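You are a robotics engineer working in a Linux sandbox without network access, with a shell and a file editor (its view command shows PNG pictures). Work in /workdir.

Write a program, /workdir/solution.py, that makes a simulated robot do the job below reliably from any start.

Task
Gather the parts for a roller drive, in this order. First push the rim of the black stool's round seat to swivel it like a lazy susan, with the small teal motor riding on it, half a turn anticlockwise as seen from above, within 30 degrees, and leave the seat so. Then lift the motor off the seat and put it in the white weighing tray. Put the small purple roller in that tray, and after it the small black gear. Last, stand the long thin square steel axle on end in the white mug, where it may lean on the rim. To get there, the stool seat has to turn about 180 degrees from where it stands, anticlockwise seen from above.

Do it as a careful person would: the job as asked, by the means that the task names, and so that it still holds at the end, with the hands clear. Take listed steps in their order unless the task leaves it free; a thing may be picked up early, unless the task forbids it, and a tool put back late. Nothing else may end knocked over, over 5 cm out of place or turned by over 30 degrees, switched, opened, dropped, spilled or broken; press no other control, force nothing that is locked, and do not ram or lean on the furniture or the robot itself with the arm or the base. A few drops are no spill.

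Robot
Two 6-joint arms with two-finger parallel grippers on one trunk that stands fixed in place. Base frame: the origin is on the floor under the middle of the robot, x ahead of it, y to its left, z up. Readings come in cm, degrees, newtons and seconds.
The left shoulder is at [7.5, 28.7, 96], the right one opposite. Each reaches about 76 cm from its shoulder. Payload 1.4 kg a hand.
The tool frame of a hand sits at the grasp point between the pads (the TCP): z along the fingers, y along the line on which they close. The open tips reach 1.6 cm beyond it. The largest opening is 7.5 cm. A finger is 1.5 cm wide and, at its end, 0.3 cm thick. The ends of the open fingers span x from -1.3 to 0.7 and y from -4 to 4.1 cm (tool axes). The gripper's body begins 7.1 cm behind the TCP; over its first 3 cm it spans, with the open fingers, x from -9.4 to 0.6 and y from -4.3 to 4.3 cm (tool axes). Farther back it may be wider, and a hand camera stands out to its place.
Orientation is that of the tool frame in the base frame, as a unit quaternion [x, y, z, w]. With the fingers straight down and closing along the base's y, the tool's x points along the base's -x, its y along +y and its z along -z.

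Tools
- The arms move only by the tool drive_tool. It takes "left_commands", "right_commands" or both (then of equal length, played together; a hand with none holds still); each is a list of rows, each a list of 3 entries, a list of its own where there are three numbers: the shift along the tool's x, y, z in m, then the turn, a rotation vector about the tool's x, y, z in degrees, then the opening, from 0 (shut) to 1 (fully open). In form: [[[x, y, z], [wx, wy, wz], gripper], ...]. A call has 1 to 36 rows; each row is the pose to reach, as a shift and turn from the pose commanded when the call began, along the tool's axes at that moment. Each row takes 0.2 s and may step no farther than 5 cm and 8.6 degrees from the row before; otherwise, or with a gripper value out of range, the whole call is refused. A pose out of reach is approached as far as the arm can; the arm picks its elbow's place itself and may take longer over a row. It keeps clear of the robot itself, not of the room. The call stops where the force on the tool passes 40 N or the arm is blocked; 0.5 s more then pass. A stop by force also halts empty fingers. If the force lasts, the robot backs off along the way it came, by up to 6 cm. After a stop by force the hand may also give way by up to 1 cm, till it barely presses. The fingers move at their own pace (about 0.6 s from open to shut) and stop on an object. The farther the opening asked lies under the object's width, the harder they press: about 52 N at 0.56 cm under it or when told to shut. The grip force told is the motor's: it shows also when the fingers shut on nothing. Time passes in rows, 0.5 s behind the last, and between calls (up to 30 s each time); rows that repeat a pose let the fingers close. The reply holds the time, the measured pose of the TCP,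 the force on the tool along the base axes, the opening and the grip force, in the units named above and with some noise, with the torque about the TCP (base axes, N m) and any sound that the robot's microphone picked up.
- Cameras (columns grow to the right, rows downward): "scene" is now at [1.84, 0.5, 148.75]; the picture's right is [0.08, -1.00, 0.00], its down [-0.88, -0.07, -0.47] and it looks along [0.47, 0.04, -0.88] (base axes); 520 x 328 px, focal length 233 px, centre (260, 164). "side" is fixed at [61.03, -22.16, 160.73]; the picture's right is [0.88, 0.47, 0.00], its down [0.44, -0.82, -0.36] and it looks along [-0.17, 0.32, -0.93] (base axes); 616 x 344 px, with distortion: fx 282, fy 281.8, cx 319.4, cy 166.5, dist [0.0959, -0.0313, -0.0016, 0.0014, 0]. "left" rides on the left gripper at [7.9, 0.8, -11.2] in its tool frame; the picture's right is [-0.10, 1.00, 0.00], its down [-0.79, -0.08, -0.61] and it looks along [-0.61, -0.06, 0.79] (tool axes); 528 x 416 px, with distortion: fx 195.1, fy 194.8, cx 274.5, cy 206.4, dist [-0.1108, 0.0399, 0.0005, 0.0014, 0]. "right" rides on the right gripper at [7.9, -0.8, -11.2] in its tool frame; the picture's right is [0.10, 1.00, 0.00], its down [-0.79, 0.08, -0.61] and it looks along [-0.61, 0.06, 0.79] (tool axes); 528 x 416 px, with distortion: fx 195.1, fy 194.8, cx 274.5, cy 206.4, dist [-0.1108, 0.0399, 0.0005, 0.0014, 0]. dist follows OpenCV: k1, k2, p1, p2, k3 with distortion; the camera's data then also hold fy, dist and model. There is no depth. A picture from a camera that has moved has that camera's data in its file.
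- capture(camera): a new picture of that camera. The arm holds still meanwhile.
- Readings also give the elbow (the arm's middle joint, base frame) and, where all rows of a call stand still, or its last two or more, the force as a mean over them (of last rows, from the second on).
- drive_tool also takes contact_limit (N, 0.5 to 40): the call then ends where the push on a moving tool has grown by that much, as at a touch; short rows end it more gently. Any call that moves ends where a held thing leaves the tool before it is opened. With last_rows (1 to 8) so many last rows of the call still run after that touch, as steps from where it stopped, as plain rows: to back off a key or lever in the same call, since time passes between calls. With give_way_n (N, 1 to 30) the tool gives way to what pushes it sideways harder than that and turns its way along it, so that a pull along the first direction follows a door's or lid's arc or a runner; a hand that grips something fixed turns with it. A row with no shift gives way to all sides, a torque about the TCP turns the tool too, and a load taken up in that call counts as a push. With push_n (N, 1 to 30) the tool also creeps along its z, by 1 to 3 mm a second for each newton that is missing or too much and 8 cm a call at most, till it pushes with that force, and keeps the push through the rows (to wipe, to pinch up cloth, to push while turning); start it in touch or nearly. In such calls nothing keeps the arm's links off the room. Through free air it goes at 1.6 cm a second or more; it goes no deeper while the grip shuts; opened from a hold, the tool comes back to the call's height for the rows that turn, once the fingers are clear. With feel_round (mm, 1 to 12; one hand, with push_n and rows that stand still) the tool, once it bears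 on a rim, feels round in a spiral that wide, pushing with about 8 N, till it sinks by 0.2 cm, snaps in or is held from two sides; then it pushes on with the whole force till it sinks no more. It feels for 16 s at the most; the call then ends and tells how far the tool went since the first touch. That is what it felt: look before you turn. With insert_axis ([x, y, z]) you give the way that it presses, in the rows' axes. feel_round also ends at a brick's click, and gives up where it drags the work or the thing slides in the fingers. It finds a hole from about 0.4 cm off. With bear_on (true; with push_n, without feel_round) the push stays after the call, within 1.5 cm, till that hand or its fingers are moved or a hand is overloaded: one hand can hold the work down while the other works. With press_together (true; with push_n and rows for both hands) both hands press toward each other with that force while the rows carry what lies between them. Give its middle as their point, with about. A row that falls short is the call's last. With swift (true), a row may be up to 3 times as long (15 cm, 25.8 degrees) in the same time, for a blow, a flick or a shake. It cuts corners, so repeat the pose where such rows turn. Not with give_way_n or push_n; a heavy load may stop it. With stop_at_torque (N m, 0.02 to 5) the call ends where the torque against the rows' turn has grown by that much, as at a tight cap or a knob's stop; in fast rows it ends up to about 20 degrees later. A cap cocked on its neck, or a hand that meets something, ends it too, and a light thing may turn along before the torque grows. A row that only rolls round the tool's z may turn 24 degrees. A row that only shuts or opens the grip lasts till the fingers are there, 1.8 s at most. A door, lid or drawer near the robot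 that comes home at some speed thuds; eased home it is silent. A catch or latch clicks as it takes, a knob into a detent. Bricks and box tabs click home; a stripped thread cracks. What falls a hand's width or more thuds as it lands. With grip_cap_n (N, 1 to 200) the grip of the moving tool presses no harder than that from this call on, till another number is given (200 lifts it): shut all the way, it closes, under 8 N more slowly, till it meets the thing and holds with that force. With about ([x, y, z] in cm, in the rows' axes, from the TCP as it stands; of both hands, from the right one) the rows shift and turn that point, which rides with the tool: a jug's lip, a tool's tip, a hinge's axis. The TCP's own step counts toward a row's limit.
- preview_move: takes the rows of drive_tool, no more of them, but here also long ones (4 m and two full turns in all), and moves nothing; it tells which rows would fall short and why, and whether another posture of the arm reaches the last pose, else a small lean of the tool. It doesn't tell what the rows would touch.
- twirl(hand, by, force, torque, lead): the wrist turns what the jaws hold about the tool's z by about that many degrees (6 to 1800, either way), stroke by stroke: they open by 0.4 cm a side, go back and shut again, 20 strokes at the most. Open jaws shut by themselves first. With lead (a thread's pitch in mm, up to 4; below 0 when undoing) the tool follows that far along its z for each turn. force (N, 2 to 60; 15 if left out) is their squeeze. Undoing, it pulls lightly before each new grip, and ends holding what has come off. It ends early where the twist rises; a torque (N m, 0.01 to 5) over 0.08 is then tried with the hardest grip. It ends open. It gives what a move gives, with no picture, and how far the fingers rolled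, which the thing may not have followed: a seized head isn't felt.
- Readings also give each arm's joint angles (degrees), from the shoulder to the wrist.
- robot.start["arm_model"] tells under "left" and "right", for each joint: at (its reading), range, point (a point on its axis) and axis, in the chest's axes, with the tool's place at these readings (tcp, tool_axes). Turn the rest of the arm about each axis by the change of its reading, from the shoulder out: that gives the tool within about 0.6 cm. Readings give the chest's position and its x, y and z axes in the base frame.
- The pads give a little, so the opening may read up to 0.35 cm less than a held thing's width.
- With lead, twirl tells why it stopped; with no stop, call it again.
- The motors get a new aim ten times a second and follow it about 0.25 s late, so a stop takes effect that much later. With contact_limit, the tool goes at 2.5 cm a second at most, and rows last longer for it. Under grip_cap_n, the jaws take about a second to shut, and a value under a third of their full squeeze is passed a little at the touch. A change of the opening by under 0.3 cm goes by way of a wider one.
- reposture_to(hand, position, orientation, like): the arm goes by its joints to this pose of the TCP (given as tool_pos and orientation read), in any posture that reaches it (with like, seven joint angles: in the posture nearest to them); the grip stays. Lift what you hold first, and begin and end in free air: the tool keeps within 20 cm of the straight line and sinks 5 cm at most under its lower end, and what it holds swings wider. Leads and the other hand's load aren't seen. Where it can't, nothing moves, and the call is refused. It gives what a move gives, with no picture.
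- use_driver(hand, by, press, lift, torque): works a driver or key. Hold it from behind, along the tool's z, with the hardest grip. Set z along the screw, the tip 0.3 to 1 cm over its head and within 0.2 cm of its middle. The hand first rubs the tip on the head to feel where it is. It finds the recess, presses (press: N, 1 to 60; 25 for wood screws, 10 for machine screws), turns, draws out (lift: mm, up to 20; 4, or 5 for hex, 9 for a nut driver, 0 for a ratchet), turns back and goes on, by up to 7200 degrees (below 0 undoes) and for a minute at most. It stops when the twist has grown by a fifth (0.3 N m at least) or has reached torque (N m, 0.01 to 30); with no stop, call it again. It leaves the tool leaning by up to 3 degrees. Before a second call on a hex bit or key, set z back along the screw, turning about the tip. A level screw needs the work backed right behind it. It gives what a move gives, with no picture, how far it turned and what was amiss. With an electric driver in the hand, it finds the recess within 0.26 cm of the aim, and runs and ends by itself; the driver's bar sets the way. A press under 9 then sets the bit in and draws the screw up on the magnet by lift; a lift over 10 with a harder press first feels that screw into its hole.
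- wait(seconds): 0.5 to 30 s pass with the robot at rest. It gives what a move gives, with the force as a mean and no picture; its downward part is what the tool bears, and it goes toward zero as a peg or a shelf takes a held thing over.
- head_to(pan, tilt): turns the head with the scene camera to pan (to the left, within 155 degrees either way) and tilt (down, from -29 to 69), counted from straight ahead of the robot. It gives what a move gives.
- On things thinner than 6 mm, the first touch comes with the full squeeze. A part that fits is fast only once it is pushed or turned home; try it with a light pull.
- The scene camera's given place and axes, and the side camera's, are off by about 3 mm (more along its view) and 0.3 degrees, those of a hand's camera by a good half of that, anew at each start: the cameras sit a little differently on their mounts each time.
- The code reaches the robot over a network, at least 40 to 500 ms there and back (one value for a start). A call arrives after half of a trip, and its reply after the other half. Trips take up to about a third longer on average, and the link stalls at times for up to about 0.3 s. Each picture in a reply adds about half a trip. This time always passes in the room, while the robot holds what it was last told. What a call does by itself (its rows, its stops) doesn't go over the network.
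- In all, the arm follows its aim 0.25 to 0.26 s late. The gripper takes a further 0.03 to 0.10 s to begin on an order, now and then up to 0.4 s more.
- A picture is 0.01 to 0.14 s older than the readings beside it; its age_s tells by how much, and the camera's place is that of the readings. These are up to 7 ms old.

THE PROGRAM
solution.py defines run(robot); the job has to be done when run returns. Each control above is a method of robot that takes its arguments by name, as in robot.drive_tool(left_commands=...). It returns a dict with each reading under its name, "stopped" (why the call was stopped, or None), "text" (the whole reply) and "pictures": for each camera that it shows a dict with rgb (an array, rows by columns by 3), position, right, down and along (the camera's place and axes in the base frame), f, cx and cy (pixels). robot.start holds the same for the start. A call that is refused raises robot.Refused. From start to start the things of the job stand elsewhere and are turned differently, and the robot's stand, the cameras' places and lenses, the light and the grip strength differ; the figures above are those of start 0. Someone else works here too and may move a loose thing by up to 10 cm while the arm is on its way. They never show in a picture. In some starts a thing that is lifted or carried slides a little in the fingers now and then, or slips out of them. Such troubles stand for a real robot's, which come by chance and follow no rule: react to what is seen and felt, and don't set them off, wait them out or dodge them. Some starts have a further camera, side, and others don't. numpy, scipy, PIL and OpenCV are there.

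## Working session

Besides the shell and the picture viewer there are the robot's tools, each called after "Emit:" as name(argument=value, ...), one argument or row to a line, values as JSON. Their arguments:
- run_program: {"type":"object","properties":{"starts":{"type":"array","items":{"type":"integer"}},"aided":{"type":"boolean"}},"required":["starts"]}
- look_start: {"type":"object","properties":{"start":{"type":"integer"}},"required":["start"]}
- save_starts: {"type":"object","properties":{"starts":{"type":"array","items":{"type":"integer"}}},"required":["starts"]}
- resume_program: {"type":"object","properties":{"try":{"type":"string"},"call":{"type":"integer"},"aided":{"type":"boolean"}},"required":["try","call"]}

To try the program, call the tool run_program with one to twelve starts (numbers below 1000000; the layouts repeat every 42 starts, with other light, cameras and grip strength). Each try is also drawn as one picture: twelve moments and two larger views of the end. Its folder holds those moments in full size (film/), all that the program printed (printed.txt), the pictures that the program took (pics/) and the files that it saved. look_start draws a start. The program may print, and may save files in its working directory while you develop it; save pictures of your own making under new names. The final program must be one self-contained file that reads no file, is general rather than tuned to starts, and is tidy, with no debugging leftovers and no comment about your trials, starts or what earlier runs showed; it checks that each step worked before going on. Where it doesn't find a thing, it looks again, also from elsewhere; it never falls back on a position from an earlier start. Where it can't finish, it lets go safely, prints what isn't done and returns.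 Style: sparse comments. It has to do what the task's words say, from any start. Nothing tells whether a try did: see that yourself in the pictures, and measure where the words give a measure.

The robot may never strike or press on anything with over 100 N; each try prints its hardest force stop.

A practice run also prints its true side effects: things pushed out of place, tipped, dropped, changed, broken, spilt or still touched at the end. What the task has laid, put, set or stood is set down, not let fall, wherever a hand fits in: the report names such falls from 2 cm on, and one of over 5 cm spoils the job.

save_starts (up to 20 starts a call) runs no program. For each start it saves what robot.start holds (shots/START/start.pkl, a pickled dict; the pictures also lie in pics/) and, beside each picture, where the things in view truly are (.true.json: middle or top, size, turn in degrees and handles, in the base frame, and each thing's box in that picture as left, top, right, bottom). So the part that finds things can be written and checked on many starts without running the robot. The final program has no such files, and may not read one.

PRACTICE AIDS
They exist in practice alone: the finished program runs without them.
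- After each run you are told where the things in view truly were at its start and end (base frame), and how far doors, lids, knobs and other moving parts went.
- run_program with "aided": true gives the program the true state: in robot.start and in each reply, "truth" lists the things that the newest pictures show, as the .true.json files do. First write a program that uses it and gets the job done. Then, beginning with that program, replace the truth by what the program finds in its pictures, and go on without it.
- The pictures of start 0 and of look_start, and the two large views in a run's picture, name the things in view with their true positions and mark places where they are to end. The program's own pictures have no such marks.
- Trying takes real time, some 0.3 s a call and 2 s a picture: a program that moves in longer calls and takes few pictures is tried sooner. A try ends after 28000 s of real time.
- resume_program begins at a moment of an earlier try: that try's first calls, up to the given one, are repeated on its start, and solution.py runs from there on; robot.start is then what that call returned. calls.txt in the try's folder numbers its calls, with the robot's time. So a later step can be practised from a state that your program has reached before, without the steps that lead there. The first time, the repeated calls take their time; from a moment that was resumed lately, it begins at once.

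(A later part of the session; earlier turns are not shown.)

View /workdir/v/m.png

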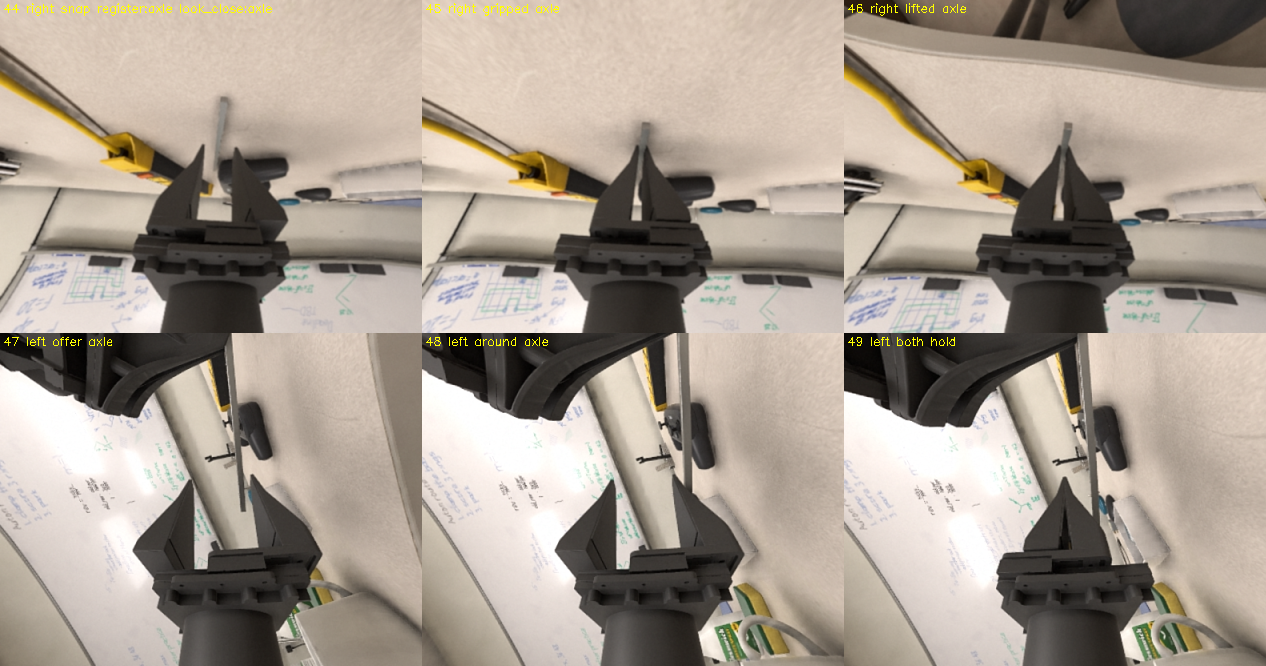

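```bash
cd /workdir && ls && wc -l src/* && cat build.sh ed.py && cat src/a_geom.py src/b_world.py
```

```text
an1.py
build.sh
cam.py
e1.py
e2.py
e3.py
e4.py
ed.py
fake.py
kin.py
lib0.py
lv.py
mont.py
mv.py
o1.txt
o2.txt
pics
pv.py
runs
shots
solution.py
src
src_bak1
src_bak2
st.py
start0
t1.py
t10.py
t11.py
t12.py
t13.py
t14.py
t15.py
t16.py
t2.py
t20.py
t21.py
t22.py
t23.py
t24.py
t3.py
t4.py
t5.py
t6.py
t7.py
t8.py
t9.py
tab.py
tab2.py
v
  133 src/a_geom.py
  171 src/b_world.py
   46 src/c_look.py
  199 src/c_spot.py
  252 src/c_view.py
  173 src/d_arm.py
  155 src/e_room.py
  171 src/f_eyes.py
  507 src/g_job.py
   67 src/x_aided.py
   30 src/x_dev.py
   12 src/x_exp.py
   66 src/x_spy.py
    4 src/z_run.py
 1986 total
#!/bin/bash
cd /workdir
S="src/a_geom.py src/b_world.py src/c_view.py src/c_look.py src/c_spot.py src/d_arm.py src/e_room.py src/f_eyes.py src/g_job.py"
if [ "$1" = final ]; then cat $S src/z_run.py | grep -v '# DEBUG$' > solution.py; else cat $S src/x_spy.py > solution.py; fi
python3 -c "import ast,sys; ast.parse(open('solution.py').read())" && wc solution.py; python3 -m pyflakes solution.py 2>/dev/null | head -20
class F:
    def __init__(s,p): s.p='/workdir/src/'+p; s.s=open(s.p).read()
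    def __enter__(s): return s
    def __exit__(s,t,*a):
        if t is None: open(s.p,'w').write(s.s)
    def rep(s,a,b):
        assert a in s.s,a; s.s=s.s.replace(a,b)
    def cut(s,a,b,new):
        i=s.s.index(a); j=s.s.index(b,i) if b else len(s.s); s.s=s.s[:i]+new+s.s[j:]
"""Swivels the stool seat, puts motor, roller and gear in the tray and stands the axle in the mug.

Lengths are in cm and angles in degrees, in the base frame unless said otherwise.
"""
import contextlib
import copy
import functools

import cv2
import numpy as np
from scipy import ndimage
from scipy.spatial.transform import Rotation

UP = np.array([0.0, 0.0, 1.0])


def unit(v):
    v = np.asarray(v, float)
    return v / np.maximum(np.linalg.norm(v, axis=-1, keepdims=True), 1e-9)


def norm(v):
    return np.linalg.norm(v, axis=-1)


def hinge(x):
    return np.maximum(x, 0)


def wrap(angle, period=360.0):
    return (angle + period / 2) % period - period / 2


def heading(angle):
    a = np.radians(angle)
    return np.stack([np.cos(a), np.sin(a), np.zeros_like(a)], -1)


def bearing(v):
    return np.degrees(np.arctan2(v[..., 1], v[..., 0]))


def at_height(p, z):
    p = np.array(p, float)
    p[..., 2] = z
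    return p


def rot(axis, angle):
    """Rotation matrices about the x (0), y (1) or z (2) axis."""
    a = np.radians(np.asarray(angle, float))
    m = np.zeros(a.shape + (3, 3))
    i, j = (axis + 1) % 3, (axis + 2) % 3
    m[..., axis, axis] = 1
    m[..., i, i] = m[..., j, j] = np.cos(a)
    m[..., j, i] = np.sin(a)
    m[..., i, j] = -np.sin(a)
    return m


def rotvec(m):
    return Rotation.from_matrix(m).as_rotvec(degrees=True)


def turn(v):
    return Rotation.from_rotvec(v, degrees=True).as_matrix()


def combos(*values):
    return [g.ravel() for g in np.meshgrid(*[np.asarray(v, float) for v in values], indexing="ij")]


# Kinematics. Joints, alike for both arms: yaw, shoulder, elbow, wrist pitch, wrist yaw, roll.
SIDE = {"left": 1.0, "right": -1.0}
BASE = {hand: np.array([6.0, 30.0 * s, 96.0]) for hand, s in SIDE.items()}
SHOULDER_OUT, UPPER_ARM, FOREARM, ELBOW_BEND, WRIST_LINK = 2.0, 26.4, 25.224, 13.76, 7.4
WRIST_TO_TCP = np.array([4.4, 0.0, 16.63])
TOOL_AHEAD = rot(1, 90)
# Near a straight elbow the readings of pose and force cannot be trusted.
SURE_ELBOW = 45.0
JOINT_LOW = np.array([-140.0, -88, 28, -88, -80, -118])
JOINT_HIGH = np.array([140.0, 118, 175, 88, 80, 118])
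STRETCHED = np.cos(np.radians(JOINT_LOW[2] - ELBOW_BEND))


def links(hand, q):
    """Origin and axes of upper arm, forearm, wrist link and tool."""
    q = np.asarray(q, float)
    yaw = rot(2, q[..., 0])
    shoulder = BASE[hand] + SHOULDER_OUT * yaw[..., 0]
    upper = yaw @ rot(1, q[..., 1] - 90)
    elbow = shoulder + UPPER_ARM * upper[..., 0]
    fore = upper @ rot(1, q[..., 2] - ELBOW_BEND)
    wrist = elbow + FOREARM * fore[..., 0]
    link = fore @ rot(1, q[..., 3] + ELBOW_BEND)
    tool = link @ rot(2, q[..., 4]) @ rot(0, q[..., 5]) @ TOOL_AHEAD
    tcp = wrist + WRIST_LINK * link[..., 0] + tool @ WRIST_TO_TCP
    return (shoulder, upper), (elbow, fore), (wrist, link), (tcp, tool)


def tool_pose(hand, q):
    return links(hand, q)[3]


def solve_joints(hand, p, axes):
    """Joints for tool poses, and their least distance from a limit (negative: out of reach)."""
    w = p - axes @ WRIST_TO_TCP - BASE[hand]
    yaw = bearing(w)
    m = rot(2, -yaw) @ axes @ TOOL_AHEAD.T
    pitch = np.arctan2(-m[..., 2, 0], m[..., 0, 0])
    side = np.degrees(np.arcsin(np.clip(m[..., 1, 0], -1, 1)))
    roll = np.degrees(np.arctan2(-m[..., 1, 2], m[..., 1, 1]))
    out = norm(w[..., :2]) - SHOULDER_OUT - WRIST_LINK * np.cos(pitch)
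    high = w[..., 2] + WRIST_LINK * np.sin(pitch)
    cos = (out ** 2 + high ** 2 - UPPER_ARM ** 2 - FOREARM ** 2) / (2 * UPPER_ARM * FOREARM)
    bend = np.arccos(np.clip(cos, -1, STRETCHED))
    shoulder = np.degrees(np.arctan2(out, high) - np.arctan2(FOREARM * np.sin(bend), UPPER_ARM + FOREARM * np.cos(bend)))
    elbow = np.degrees(bend) + ELBOW_BEND
    q = np.stack([yaw, shoulder, elbow, wrap(np.degrees(pitch) + 90 - shoulder - elbow), side, roll], -1)
    slack = np.minimum((q - JOINT_LOW) * [1, 1, 2, 1, 1, 1], JOINT_HIGH - q).min(-1)
    return q, slack - 100 * hinge(cos - STRETCHED)


def hand_axes(yaw, tilt=0.0, lean=0.0):
    """Fingers down, camera behind as seen along yaw; tilt swings the fingers forward, lean to the left."""
    return rot(2, yaw) @ rot(0, lean) @ rot(1, 180 - np.asarray(tilt, float))


def wrist_axes(hand, p, pitch, swing, roll):
    """Tool axes near p with the wrist link pitched down, and the wrist swung and rolled."""
    return rot(2, bearing(p - BASE[hand])) @ rot(1, pitch) @ rot(2, swing) @ rot(0, roll) @ TOOL_AHEAD


# The arm as spheres (x, y, z, radius) in the frames of its links. Fingers count y from their pad.
FINGER = np.array([(x, y, z, radius) for front, back, y, z, radius in [
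    (0.45, -1.0, 0.15, 1.4, 0.2), (0.4, -1.25, 0.2, 0.7, 0.28), (0.3, -1.5, 0.3, 0, 0.35), (0.2, -1.8, 0.4, -0.7, 0.45),
    (0.1, -2.2, 0.5, -1.6, 0.57), (-0.1, -2.9, 0.7, -2.8, 0.8), (-0.3, -4.2, 0.9, -4.4, 1.0), (-0.6, -4.4, 1.3, -6.5, 1.4)]
    for x in (front, back)] + [(-8.0, 1.3, -6.8, 1.3)])
PALM = np.array([(x, y, -8.6, 1.8) for x in (-1.0, -4.4, -7.8) for y in (-3, 0, 3)]
                + [(-4.4, 0, -11.5, 3.4), (-4.4, 0, -16.5, 3.6), (-8.0, 0, -10.5, 2.0),
                   (1.0, 0, -12.4, 1.0), (3.5, 0, -12.4, 1.0), (6.0, 0, -12.4, 1.2),
                   (8.5, 0.8, -12.0, 1.35), (8.5, -0.8, -12.0, 1.35)])
ARM_LINKS = (np.array([(x, 0, 0, 3.8) for x in (10, 15, 20)] + [(26.4, 0, 0, 4.5)]),
             np.array([(1.4 + 23.8 * t, 0, 5.8 * (1 - t), 3.8) for t in (0, 0.17, 0.34, 0.5, 0.67, 0.84)]),
             np.array([(0, 0, 0, 4.6), (7.4, 0, 4.2, 3.7), (7.4, 0, 6.8, 3.7), (4.8, 0, 6.8, 3.2)]))
FINGERS = 2 * len(FINGER)
FULL_OPEN = 7.5

BENCH_Z, BENCH_THICK = 74.0, 3.0
SEAT_Z, SEAT_RADIUS = 49.5, 15.0
MOTOR = np.array([6.2, 3.9, 3.3])
TRAY, TRAY_WALL, TRAY_FLOOR = np.array([12.5, 9.5, 4.5]), 0.35, 0.3
MUG_FLOOR = 0.7
AXLE_LENGTH = 20.1
OBLONGS = {"motor": MOTOR, "tray": TRAY, "axle": [AXLE_LENGTH, 0.6, 0.6]}
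RADIUS = {"roller": 1.25, "gear": 2.0, "mug": 3.9, "bottle": 3.3}
CLUTTER_HEIGHT = 5.0
PARTS, TALL = ("motor", "roller", "gear"), ("mug", "bottle")
GRIP_WIDTH = {"motor": 3.9, "roller": 2.5, "gear": 3.95, "axle": 0.6}
HEIGHT = {"motor": 3.3, "roller": 2.0, "gear": 1.3, "axle": 0.6, "tray": 4.5, "mug": 9.5, "bottle": 21.6}
BODY = {"motor": np.c_[np.transpose(combos([-2.7, -1.35, 0, 1.35, 2.7], [-1.55, 0, 1.55], [-1.25, 1.25])), [0.4] * 30],
        "roller": np.c_[0.3 * heading(np.arange(0.0, 360, 90)), [1.0] * 4],
        "gear": np.c_[1.4 * heading(np.arange(0.0, 360, 36)), [0.65] * 10],
        "axle": np.c_[np.outer(np.linspace(-9.7, 9.7, 15), [1, 0, 0]), [0.35] * 15]}


def arm_spheres(hand, q, width, load=None, tool=None):
    """Centres and radii of the spheres: fingers first, the load (given in the tool frame) last."""
    frames = links(hand, q)
    tool = tool or frames[3]
    finger = FINGER + [0, width / 2, 0, 0]
    parts = [(np.vstack([finger, finger * [1, -1, 1, 1], PALM]), tool)] + list(zip(ARM_LINKS, frames))
    if load is not None:
        parts.append((load, tool))
    centres = [o[..., None, :] + s[:, :3] @ np.swapaxes(axes, -1, -2) for s, (o, axes) in parts]
    return np.concatenate(centres, -2), np.concatenate([s[:, 3] for s, _ in parts])


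# Solids are functions that give the signed distance of points.
def outside(*excess):
    return np.sqrt(sum(np.maximum(e, 0) ** 2 for e in excess)) + np.minimum(np.maximum.reduce(excess), 0)


def box(centre, size, yaw=0.0):
    def distance(p):
        d = np.abs((p - centre) @ rot(2, yaw)) - np.asarray(size) / 2
        return outside(d[..., 0], d[..., 1], d[..., 2])
    return distance


def cylinder(centre, radius, low, high):
    def distance(p):
        radial = np.hypot(p[..., 0] - centre[0], p[..., 1] - centre[1])
        return outside(radial - radius, np.abs(p[..., 2] - (low + high) / 2) - (high - low) / 2)
    return distance


def balls(centres, radii):
    def distance(p):
        square = (p ** 2).sum(-1)[..., None] - 2 * p @ centres.T + (centres ** 2).sum(-1)
        return (np.sqrt(np.maximum(square, 0)) - radii).min(-1)
    return distance


class Thing:
    """A thing's middle and turn."""

    def __init__(self, name, pos, yaw=0.0):
        self.name, self.pos, self.yaw = name, np.array(pos, float), float(yaw)

    def place(self, local):
        return self.pos + np.asarray(local) @ rot(2, self.yaw).T

    def local(self, p):
        return (p - self.pos) @ rot(2, self.yaw)

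    def swung(self, pivot, angle, shift=0.0):
        return Thing(self.name, pivot + rot(2, angle) @ (self.pos - pivot) + shift, self.yaw + angle)

    def corners(self, spare=0.0):
        if self.name in OBLONGS:
            flat = np.transpose(combos([-1, 1], [-1, 1], [0])) * (np.array(OBLONGS[self.name]) / 2 + spare)
        else:
            flat = heading(np.arange(0.0, 360, 30)) * (RADIUS[self.name] + spare)
        return self.place(np.vstack([flat + k * (HEIGHT[self.name] / 2 + spare) * UP for k in (-1, 1)]))

    def distance(self, p):
        half = HEIGHT[self.name] / 2
        if self.name == "tray":
            x, y, z = np.moveaxis(np.abs(self.local(p)) - TRAY / 2, -1, 0)
            return outside(np.abs(outside(x, y) + TRAY_WALL / 2) - TRAY_WALL / 2, z)
        if self.name in OBLONGS:
            return box(self.pos, OBLONGS[self.name], self.yaw)(p)
        d = cylinder(self.pos, RADIUS[self.name], self.pos[2] - half, self.pos[2] + half)(p)
        if self.name == "mug":
            d = np.minimum(d, box(self.place([5.7, 0, 0.5]), [4, 2, 7], self.yaw)(p))
        return d


TRUNK = [box([3.0, 0, 86.8], [25.2, 82, 5]), cylinder([0, 0], 6.0, 0, 160)]


def gaps(solids, centres, radii):
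    return np.minimum.reduce([solid(centres) for solid in solids]) - radii


def plan_path(start, goal, clearance, margin=2.5):
    """Joint waypoints that keep the margin, or near the two ends as much of it as these have."""
    weight = np.array([0.9, 0.9, 0.7, 0.45, 0.35, 0.25])
    ends = np.array([start, goal], float)
    at_ends = clearance(ends) - 0.3

    def length(a, b):
        return norm((a - b) * weight)

    def free(a, b):
        q = np.linspace(a, b, int(length(a, b) / 1.2) + 2)
        need = np.minimum((at_ends + 0.1 * length(q[:, None], ends)).min(1), margin)
        return bool((clearance(q) >= need).all())

    if free(*ends):
        return list(ends)
    rng = np.random.default_rng(0)
    trees = [[[ends[0]]], [[ends[1]]]]
    for step in range(3000):
        mine, other = trees[step % 2], trees[1 - step % 2]
        around = ends[0] + rng.random() * (ends[1] - ends[0])
        aim = np.clip(around + rng.normal(0, rng.choice([15, 40]), 6), JOINT_LOW + 4, JOINT_HIGH - 4)
        aim[2] = max(aim[2], SURE_ELBOW)
        branch = mine[np.argmin(length(np.array([b[-1] for b in mine]), aim))]
        aim = branch[-1] + (aim - branch[-1]) * min(1, rng.choice([8, 25]) / max(length(branch[-1], aim), 1e-6))
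        if not free(branch[-1], aim):
            continue
        mine.append(branch + [aim])
        facing = other[np.argmin(length(np.array([b[-1] for b in other]), aim))]
        if free(aim, facing[-1]):
            path = (mine[-1] + facing[::-1])[::-1 if step % 2 else 1]
            break
    else:
        return None
    for _ in range(60):
        i, j = sorted(rng.choice(len(path) - 1, 2, replace=False))
        a, b = (path[k] + rng.random() * (path[k + 1] - path[k]) for k in (i, j))
        if free(a, b):
            path = path[:i + 1] + [a, b] + path[j + 1:]
    return path


def search(cost, low, high, count=700, rounds=8, like=None, leeway=0):
    """Arguments between low and high, and within the leeway of earlier ones, with the least cost; and that cost."""
    rng = np.random.default_rng(0)
    low, high = np.array(low, float), np.array(high, float)
    if like is not None:
        low, high, count = np.maximum(low, like - leeway), np.minimum(high, like + leeway), count // 2
    x = rng.uniform(low, high, (6 * count, len(low)))
    for k in range(rounds):
        costs = cost(*x.T)
        elite = x[np.argsort(costs)[:count // 20]]
        spread = (high - low) * 0.1 * 0.05 ** (k / (rounds - 1))
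        x = elite[rng.integers(len(elite), size=count)] + rng.normal(size=(count, len(low))) * spread
        x = np.vstack([elite, np.clip(x, low, high)])
    return elite[0], float(costs.min())
```

```bash
cd /workdir && cat src/d_arm.py src/e_room.py
```

```text
class Setback(Exception):
    """A step did not work."""


class Unseen(Setback):
    """A thing was looked for from everywhere in vain."""


class Arm:
    """One arm: its commanded pose, the error of its readings (shift and skew) and what it holds."""

    def __init__(self, robot, hand, readings):
        self.robot, self.hand, self.readings = robot, hand, readings
        self.shift, self.skew, self.droop = np.zeros(3), np.eye(3), np.zeros(3)
        self.aim = self.read_pose()
        self.grip = self.width
        self.held = self.held_at = self.held_axes = None

    def read_pose(self):
        return (np.array(self.readings[self.hand + "_tool_pos"], float),
                Rotation.from_quat(self.readings[self.hand + "_orientation"]).as_matrix())

    @property
    def pos(self):
        return self.read_pose()[0] + self.shift

    @property
    def axes(self):
        return self.skew @ self.read_pose()[1]

    @property
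    def width(self):
        return float(self.readings[self.hand + "_gripper_width"])

    @property
    def joints(self):
        yaw, shoulder, _, elbow, pitch, swing, roll = self.readings[self.hand + "_joint angles"]
        s = SIDE[self.hand]
        return np.clip([-s * yaw, shoulder, elbow, pitch, s * (swing - 90), -s * roll], JOINT_LOW - [0, 0, 7, 0, 0, 0], JOINT_HIGH)

    @property
    def borne(self):
        return self.readings[self.hand + "_contact_force"][2] > 12

    @property
    def lag(self):
        return self.read_pose()[0][2] - self.aim[0][2]

    @property
    def load(self):
        if self.held is None:
            return None
        body = BODY[self.held]
        return np.c_[self.held_at + body[:, :3] @ self.held_axes.T, body[:, 3]]

    def trust_readings(self):
        self.shift, self.skew = np.zeros(3), np.eye(3)

    def solve(self, p, axes):
        q, slack = solve_joints(self.hand, p - self.shift, self.skew.T @ axes)
        if self.shift.any():
            slack = np.minimum(slack, solve_joints(self.hand, p, axes)[1])
        return q, slack

    def nearest_joints(self, p, axes):
        return np.clip(self.solve(p, axes)[0], JOINT_LOW, JOINT_HIGH)

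    def spheres(self, q=None):
        centres, radii = arm_spheres(self.hand, self.joints if q is None else q, max(self.width, self.grip), self.load)
        return centres + self.shift, radii

    def mask(self, view, spare):
        """Marks what the arm and a part in its hand hide in a view."""
        load = self.load if self.held in PARTS else None
        centres, radii = arm_spheres(self.hand, self.joints, self.width, load, (self.pos, self.axes))
        view.hide(centres, radii + spare)
        for part in [slice(FINGERS // 2), slice(FINGERS // 2, FINGERS)] + ([] if load is None else [slice(-len(load), None)]):
            view.hide(centres[part], radii[part] + spare, as_one=True)

    def holds(self, name):
        return -0.9 < self.width - GRIP_WIDTH[name] < 0.6 and self.width > 0.15

    def drive(self, points, axes):
        """Runs through the poses, one a row."""
        for first in range(0, len(points), 24):
            p, r = points[first:first + 24], axes[first:first + 24]
            p0, r0 = self.aim
            opening = float(np.clip(self.grip / FULL_OPEN, 0, 1))
            rows = [[shift.tolist(), spin.tolist(), opening] for shift, spin in zip((p - p0) @ r0 / 100, rotvec(r0.T @ r))]
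            reply = self.robot.drive_tool(**{self.hand + "_commands": rows})
            self.readings.update(reply)
            self.aim = p[-1], r[-1]
            behind = norm(self.read_pose()[0] - p[-1])
            cut_short = reply["stopped"] or "out of reach" in reply["text"] or behind > 6
            if cut_short:
                print("  CUT", round(behind, 1), [line for line in reply["text"].splitlines() if "out of reach" in line])  # DEBUG
                self.regain_aim()
            if self.held and not self.holds(self.held):
                lost, self.held = self.held, None
                raise Setback(f"the {lost} slipped out of the {self.hand} hand")
            if reply["stopped"] or (cut_short and behind > 3):
                raise Setback(reply["stopped"] or f"the {self.hand} arm fell short")

    def regain_aim(self):
        """Rows count from the commanded pose, which is unknown after a move was cut short; this sets it anew."""
        self.aim = self.read_pose()
        p, axes = tool_pose(self.hand, self.nearest_joints(self.pos + 0.7 * UP, self.axes))
        like = list(self.readings[self.hand + "_joint angles"])
        like[3] = max(like[3], SURE_ELBOW)
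        with contextlib.suppress(self.robot.Refused):
            reply = self.robot.reposture_to(hand=self.hand, position=p.tolist(), like=like,
                                            orientation=Rotation.from_matrix(axes).as_quat().tolist())
            self.readings.update(reply)
            self.aim = self.read_pose() if reply["stopped"] else (p, axes)

    def follow(self, path, pace=1.0):
        """Follows joint waypoints, easing in and out."""
        q = np.vstack([np.linspace(a, b, 40) for a, b in zip(path, path[1:])])
        p, r = tool_pose(self.hand, q)
        fade = np.linspace(1, 0, len(q))[:, None]
        effort = np.r_[0, np.cumsum(np.maximum(norm(np.diff(p, axis=0)) / 3.2, np.abs(np.diff(q, axis=0)).max(1) / 6))]
        fade = 1 - effort[:, None] / effort[-1] if effort[-1] > 0.01 else fade
        self.droop = np.zeros(3)
        self.run_through(p + fade * (self.aim[0] - p[0]), r @ turn(fade * rotvec(r[0].T @ self.aim[1])), 3.2 * pace, effort)

    def run_through(self, p, r, step, effort=0.0):
        rows = np.maximum(norm(np.diff(p, axis=0)) / step, norm(rotvec(r[:-1].transpose(0, 2, 1) @ r[1:])) / 6)
        done = np.r_[0, np.cumsum(np.maximum(rows, np.diff(effort + np.zeros(len(p)))) + 1e-9)]
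        count = int(done[-1]) + 3
        speed = np.minimum(np.minimum(np.arange(count), np.arange(count)[::-1]) + 1, 3)
        at = np.interp(np.cumsum(speed) / speed.sum() * done[-1], done, np.arange(len(p)))
        i = np.minimum(at.astype(int), len(p) - 2)
        part = (at - i)[:, None]
        self.drive(p[i] + part * (p[i + 1] - p[i]), r[i] @ turn(part * rotvec(r[i].transpose(0, 2, 1) @ r[i + 1])))

    def line(self, p, axes=None, step=1.5):
        """Goes straight to a pose, allowing for the droop found last."""
        p0, r0 = self.aim
        t = np.linspace(0, 1, 30)[:, None]
        if p[2] > self.pos[2] + 1.2:
            self.droop = 0.5 * UP
        p1, r1 = tool_pose(self.hand, self.nearest_joints(p + self.droop, self.skew @ r0 if axes is None else axes))
        self.run_through(p0 + t * (p1 - p0), r0 @ turn(t * rotvec(r0.T @ r1)), step)

    def settle(self, p, axes=None, within=0.2, step=1.5):
        """Goes straight to a pose and corrects till the readings agree with it."""
        self.line(p, axes, step)
        for _ in range(4):
            miss = p - self.pos
            if norm(miss) < within or (miss[2] < 0 and (self.borne or self.lag > 1.9)):
                break
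            self.droop = np.clip(self.droop + miss, -1.8, 1.8)
            self.line(p, axes, step)

    def lower(self, p, beyond=3.4):
        """Sinks to p and past it till something bears the hand. Gives the height above p reached."""
        for depth in np.arange(0.2, beyond + 0.1, 0.8):
            before = self.pos[2]
            self.line(p - depth * UP, step=0.5)
            print(f"    lower {depth:.1f} at {self.pos - p} moved {before - self.pos[2]:.2f} droop {self.droop} F {self.readings[self.hand + '_contact_force']}")  # DEBUG
            if self.borne or (before - self.pos[2] < 0.3 and self.lag > 1.4):
                break
        return self.pos[2] - p[2]

    def set_grip(self, width):
        self.grip = width
        self.drive(np.array([self.aim[0]] * 3), np.array([self.aim[1]] * 3))

    def release(self, width):
        self.held = None
        self.set_grip(width)


PAD = np.array([-0.2, 0.0, 1.0])
STUB = 4.5
HEAD = np.array([2.6, 0.0, 149.5])
CAMERA, GAZE = np.array([7.9, 0.0, -11.2]), unit([-0.2, 0.0, 1.0])
UNFIT = 30.0


def other(hand):
    return "right" if hand == "left" else "left"


def joint_cost(slack):
    return 0.02 * hinge(8 - hinge(slack)) ** 2 + np.where(slack < 1, 100 + 5 * hinge(-slack), 0)


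def gap_cost(gap, wanted):
    return 4 * hinge(1 - gap / wanted) ** 2 + 40 * hinge(-gap)


def rod_axes(angle):
    """Axes, in the tool frame, of an axle whose free end points that far from the tool's x towards its z."""
    return rot(1, -np.asarray(angle, float))


class Room:
    """What is known of the room, and the arms' ways through it."""

    def __init__(self, robot):
        self.robot = robot
        self.readings = dict(robot.start)
        self.arms = {hand: Arm(robot, hand, self.readings) for hand in SIDE}
        self.things = {}
        self.seat = self.edge = self.bench_yaw = self.clutter = self.standing_axle = None

    def bench(self):
        middle = heading(self.bench_yaw) * (self.edge + 50) + UP * (BENCH_Z - BENCH_THICK / 2)
        return box(middle, [100, 400, BENCH_THICK], self.bench_yaw)

    def furniture(self):
        if self.seat is None:
            return TRUNK
        return TRUNK + [self.bench(), cylinder(self.seat, SEAT_RADIUS, SEAT_Z - 6, SEAT_Z)]

    def loose(self, *but):
        solids = [thing.distance for name, thing in self.things.items() if name not in but]
        return solids + [solid for solid in (self.clutter, self.standing_axle) if solid]

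    def room(self, hand, *but):
        return self.furniture() + self.loose(*but) + [balls(*self.arms[other(hand)].spheres())]

    def pose_cost(self, hand, p, axes, width, load=None, but=(), wanted=2.0, near=0.8):
        """Cost of poses in which fingers and load may touch the furniture and come near loose things."""
        q, slack = self.arms[hand].solve(p, axes)
        cost = joint_cost(slack)
        ok = slack >= 1
        centres, radii = arm_spheres(hand, q[ok], width, load, (p[ok], axes[ok]))
        arm = slice(FINGERS, len(radii) - (0 if load is None else len(load)))
        tall = gaps([self.things[name].distance for name in TALL if name in self.things], centres, radii).min(1)
        low = gaps(self.loose(*but, *TALL), centres, radii)
        body = np.minimum(low[:, arm], gaps(self.furniture(), centres[:, arm], radii[arm]))
        cost[ok] += np.minimum(gap_cost(body.min(1), wanted) + gap_cost(low.min(1), near) + 2 * gap_cost(tall, 3.0), 90)
        return cost

    def travel(self, hand, q):
        arm, solids = self.arms[hand], self.room(hand)

        def clearance(joints):
            return gaps(solids, *arm.spheres(joints)).min(-1)

        path = plan_path(arm.joints, q, clearance, 4.0) or plan_path(arm.joints, q, clearance, 1.5)
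        if path is None:
            raise Setback(f"no free way for the {hand} arm")
        arm.follow(path, 0.8 if arm.held else 1.0)

    def go(self, hand, p, axes):
        self.travel(hand, self.arms[hand].nearest_joints(p, axes))

    def park(self, hand):
        arm = self.arms[hand]
        q = np.array([45.0 * SIDE[hand], -10, 95, 80, 0, 0])
        if np.abs(arm.joints - q).max() > 8:
            self.travel(hand, q)
        arm.trust_readings()

    def back_off(self):
        for hand, arm in self.arms.items():
            solids = self.room(hand)
            if gaps(solids, *arm.spheres()).min() < 1.5:
                ways = arm.pos + np.array([-4 * arm.axes[:, 2], 4 * UP, 3 * (UP - arm.axes[:, 2])])
                room = gaps(solids, *arm.spheres(arm.nearest_joints(ways, arm.axes))).min(1)
                arm.line(ways[np.argmax(room)], step=1.0)

    def holder(self):
        return next((hand for hand, arm in self.arms.items() if arm.held), None)

    def in_tray(self, name):
        if name not in self.things or "tray" not in self.things:
            return False
        return bool((np.abs(self.things["tray"].local(self.things[name].pos)) < TRAY / 2 + [0, 0, 4]).all())

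    def step_aside(self, hand, target):
        """Takes the arm out of the head's view of the target; what it holds stays over the bench."""
        arm = self.arms[hand]
        if not arm.held:
            return self.park(hand)
        solids, now, tilt = self.room(hand), arm.joints, arm.axes[2]

        def cost(*q):
            q = np.stack(q, -1)
            p, axes = tool_pose(hand, q)
            total = gap_cost(gaps(solids, *arm.spheres(q)).min(1), 5.0) + norm(q - now) / 60 + 2 * norm(axes[:, 2] - tilt)
            total += sum(4 * self.hides(hand, q, target, radius) for radius in (6, 10, 14, 18))
            return total + 0.5 * hinge(self.edge + 5 - p @ heading(self.bench_yaw)) + 0.1 * np.abs(p[:, 2] - BENCH_Z)

        self.travel(hand, search(cost, np.maximum(now - 70, JOINT_LOW + 8), np.minimum(now + 70, JOINT_HIGH - 8))[0])

    def face(self, hand, target, distance, wanted, like=None, keep_off=()):
        """Brings the hand's camera to look at the target, as nearly as it can along the wanted direction and in a posture like a given one."""
        arm, solids = self.arms[hand], [*keep_off, *self.room(hand)]
        screens = [self.bench(), solids[-1]] + [thing.distance for thing in self.things.values() if norm((thing.pos - target)[:2]) > 6]
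        if not arm.held:
            arm.grip = max(arm.grip, 5.0)

        def pose(yaw, tilt, spin, far):
            axes = hand_axes(yaw, tilt) @ rot(2, spin)
            return target - axes @ CAMERA - (far * (axes @ GAZE).T).T, axes

        def cost(yaw, tilt, spin, far):
            p, axes = pose(yaw, tilt, spin, far)
            q, slack = arm.solve(p, axes)
            total = joint_cost(slack) + 12 * (1 - axes @ GAZE @ unit(wanted)) + ((far - distance) / 8) ** 2
            total += (hinge(SURE_ELBOW - q[:, 2]) / 8) ** 2 + (0 if like is None else norm(q - like) / 25)
            ok = slack >= 1
            if keep_off:
                total[ok] += 3 * self.hides(hand, q[ok], target, 4)
            sight = target - np.linspace(7, distance, 8)[:, None] * (axes[ok] @ GAZE)[:, None]
            total[ok] += np.minimum(3 * gap_cost(gaps(solids, *arm.spheres(q[ok])).min(1), 7.0)
                                    + gap_cost(gaps(screens, sight, 0).min(1), 5.0), 90)
            return total

        best, least = search(cost, [-180, -40, -180, distance - 3], [180, 95, 180, distance + 20])
        print("  face", hand, best, round(least, 1))  # DEBUG
        if least > UNFIT:
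            raise Setback(f"the {hand} hand cannot get a view")
        self.go(hand, *pose(*best))
        arm.trust_readings()

    def hides(self, hand, q, target, radius):
        """Whether the arm at these joints is between the head and a ball round the target."""
        centres, radii = self.arms[hand].spheres(q)
        way = target - HEAD
        along = np.clip((centres - HEAD) @ way / (way @ way), 0, 1)
        return (norm(centres - HEAD - along[..., None] * way) < radii + along * radius).any(-1)
```

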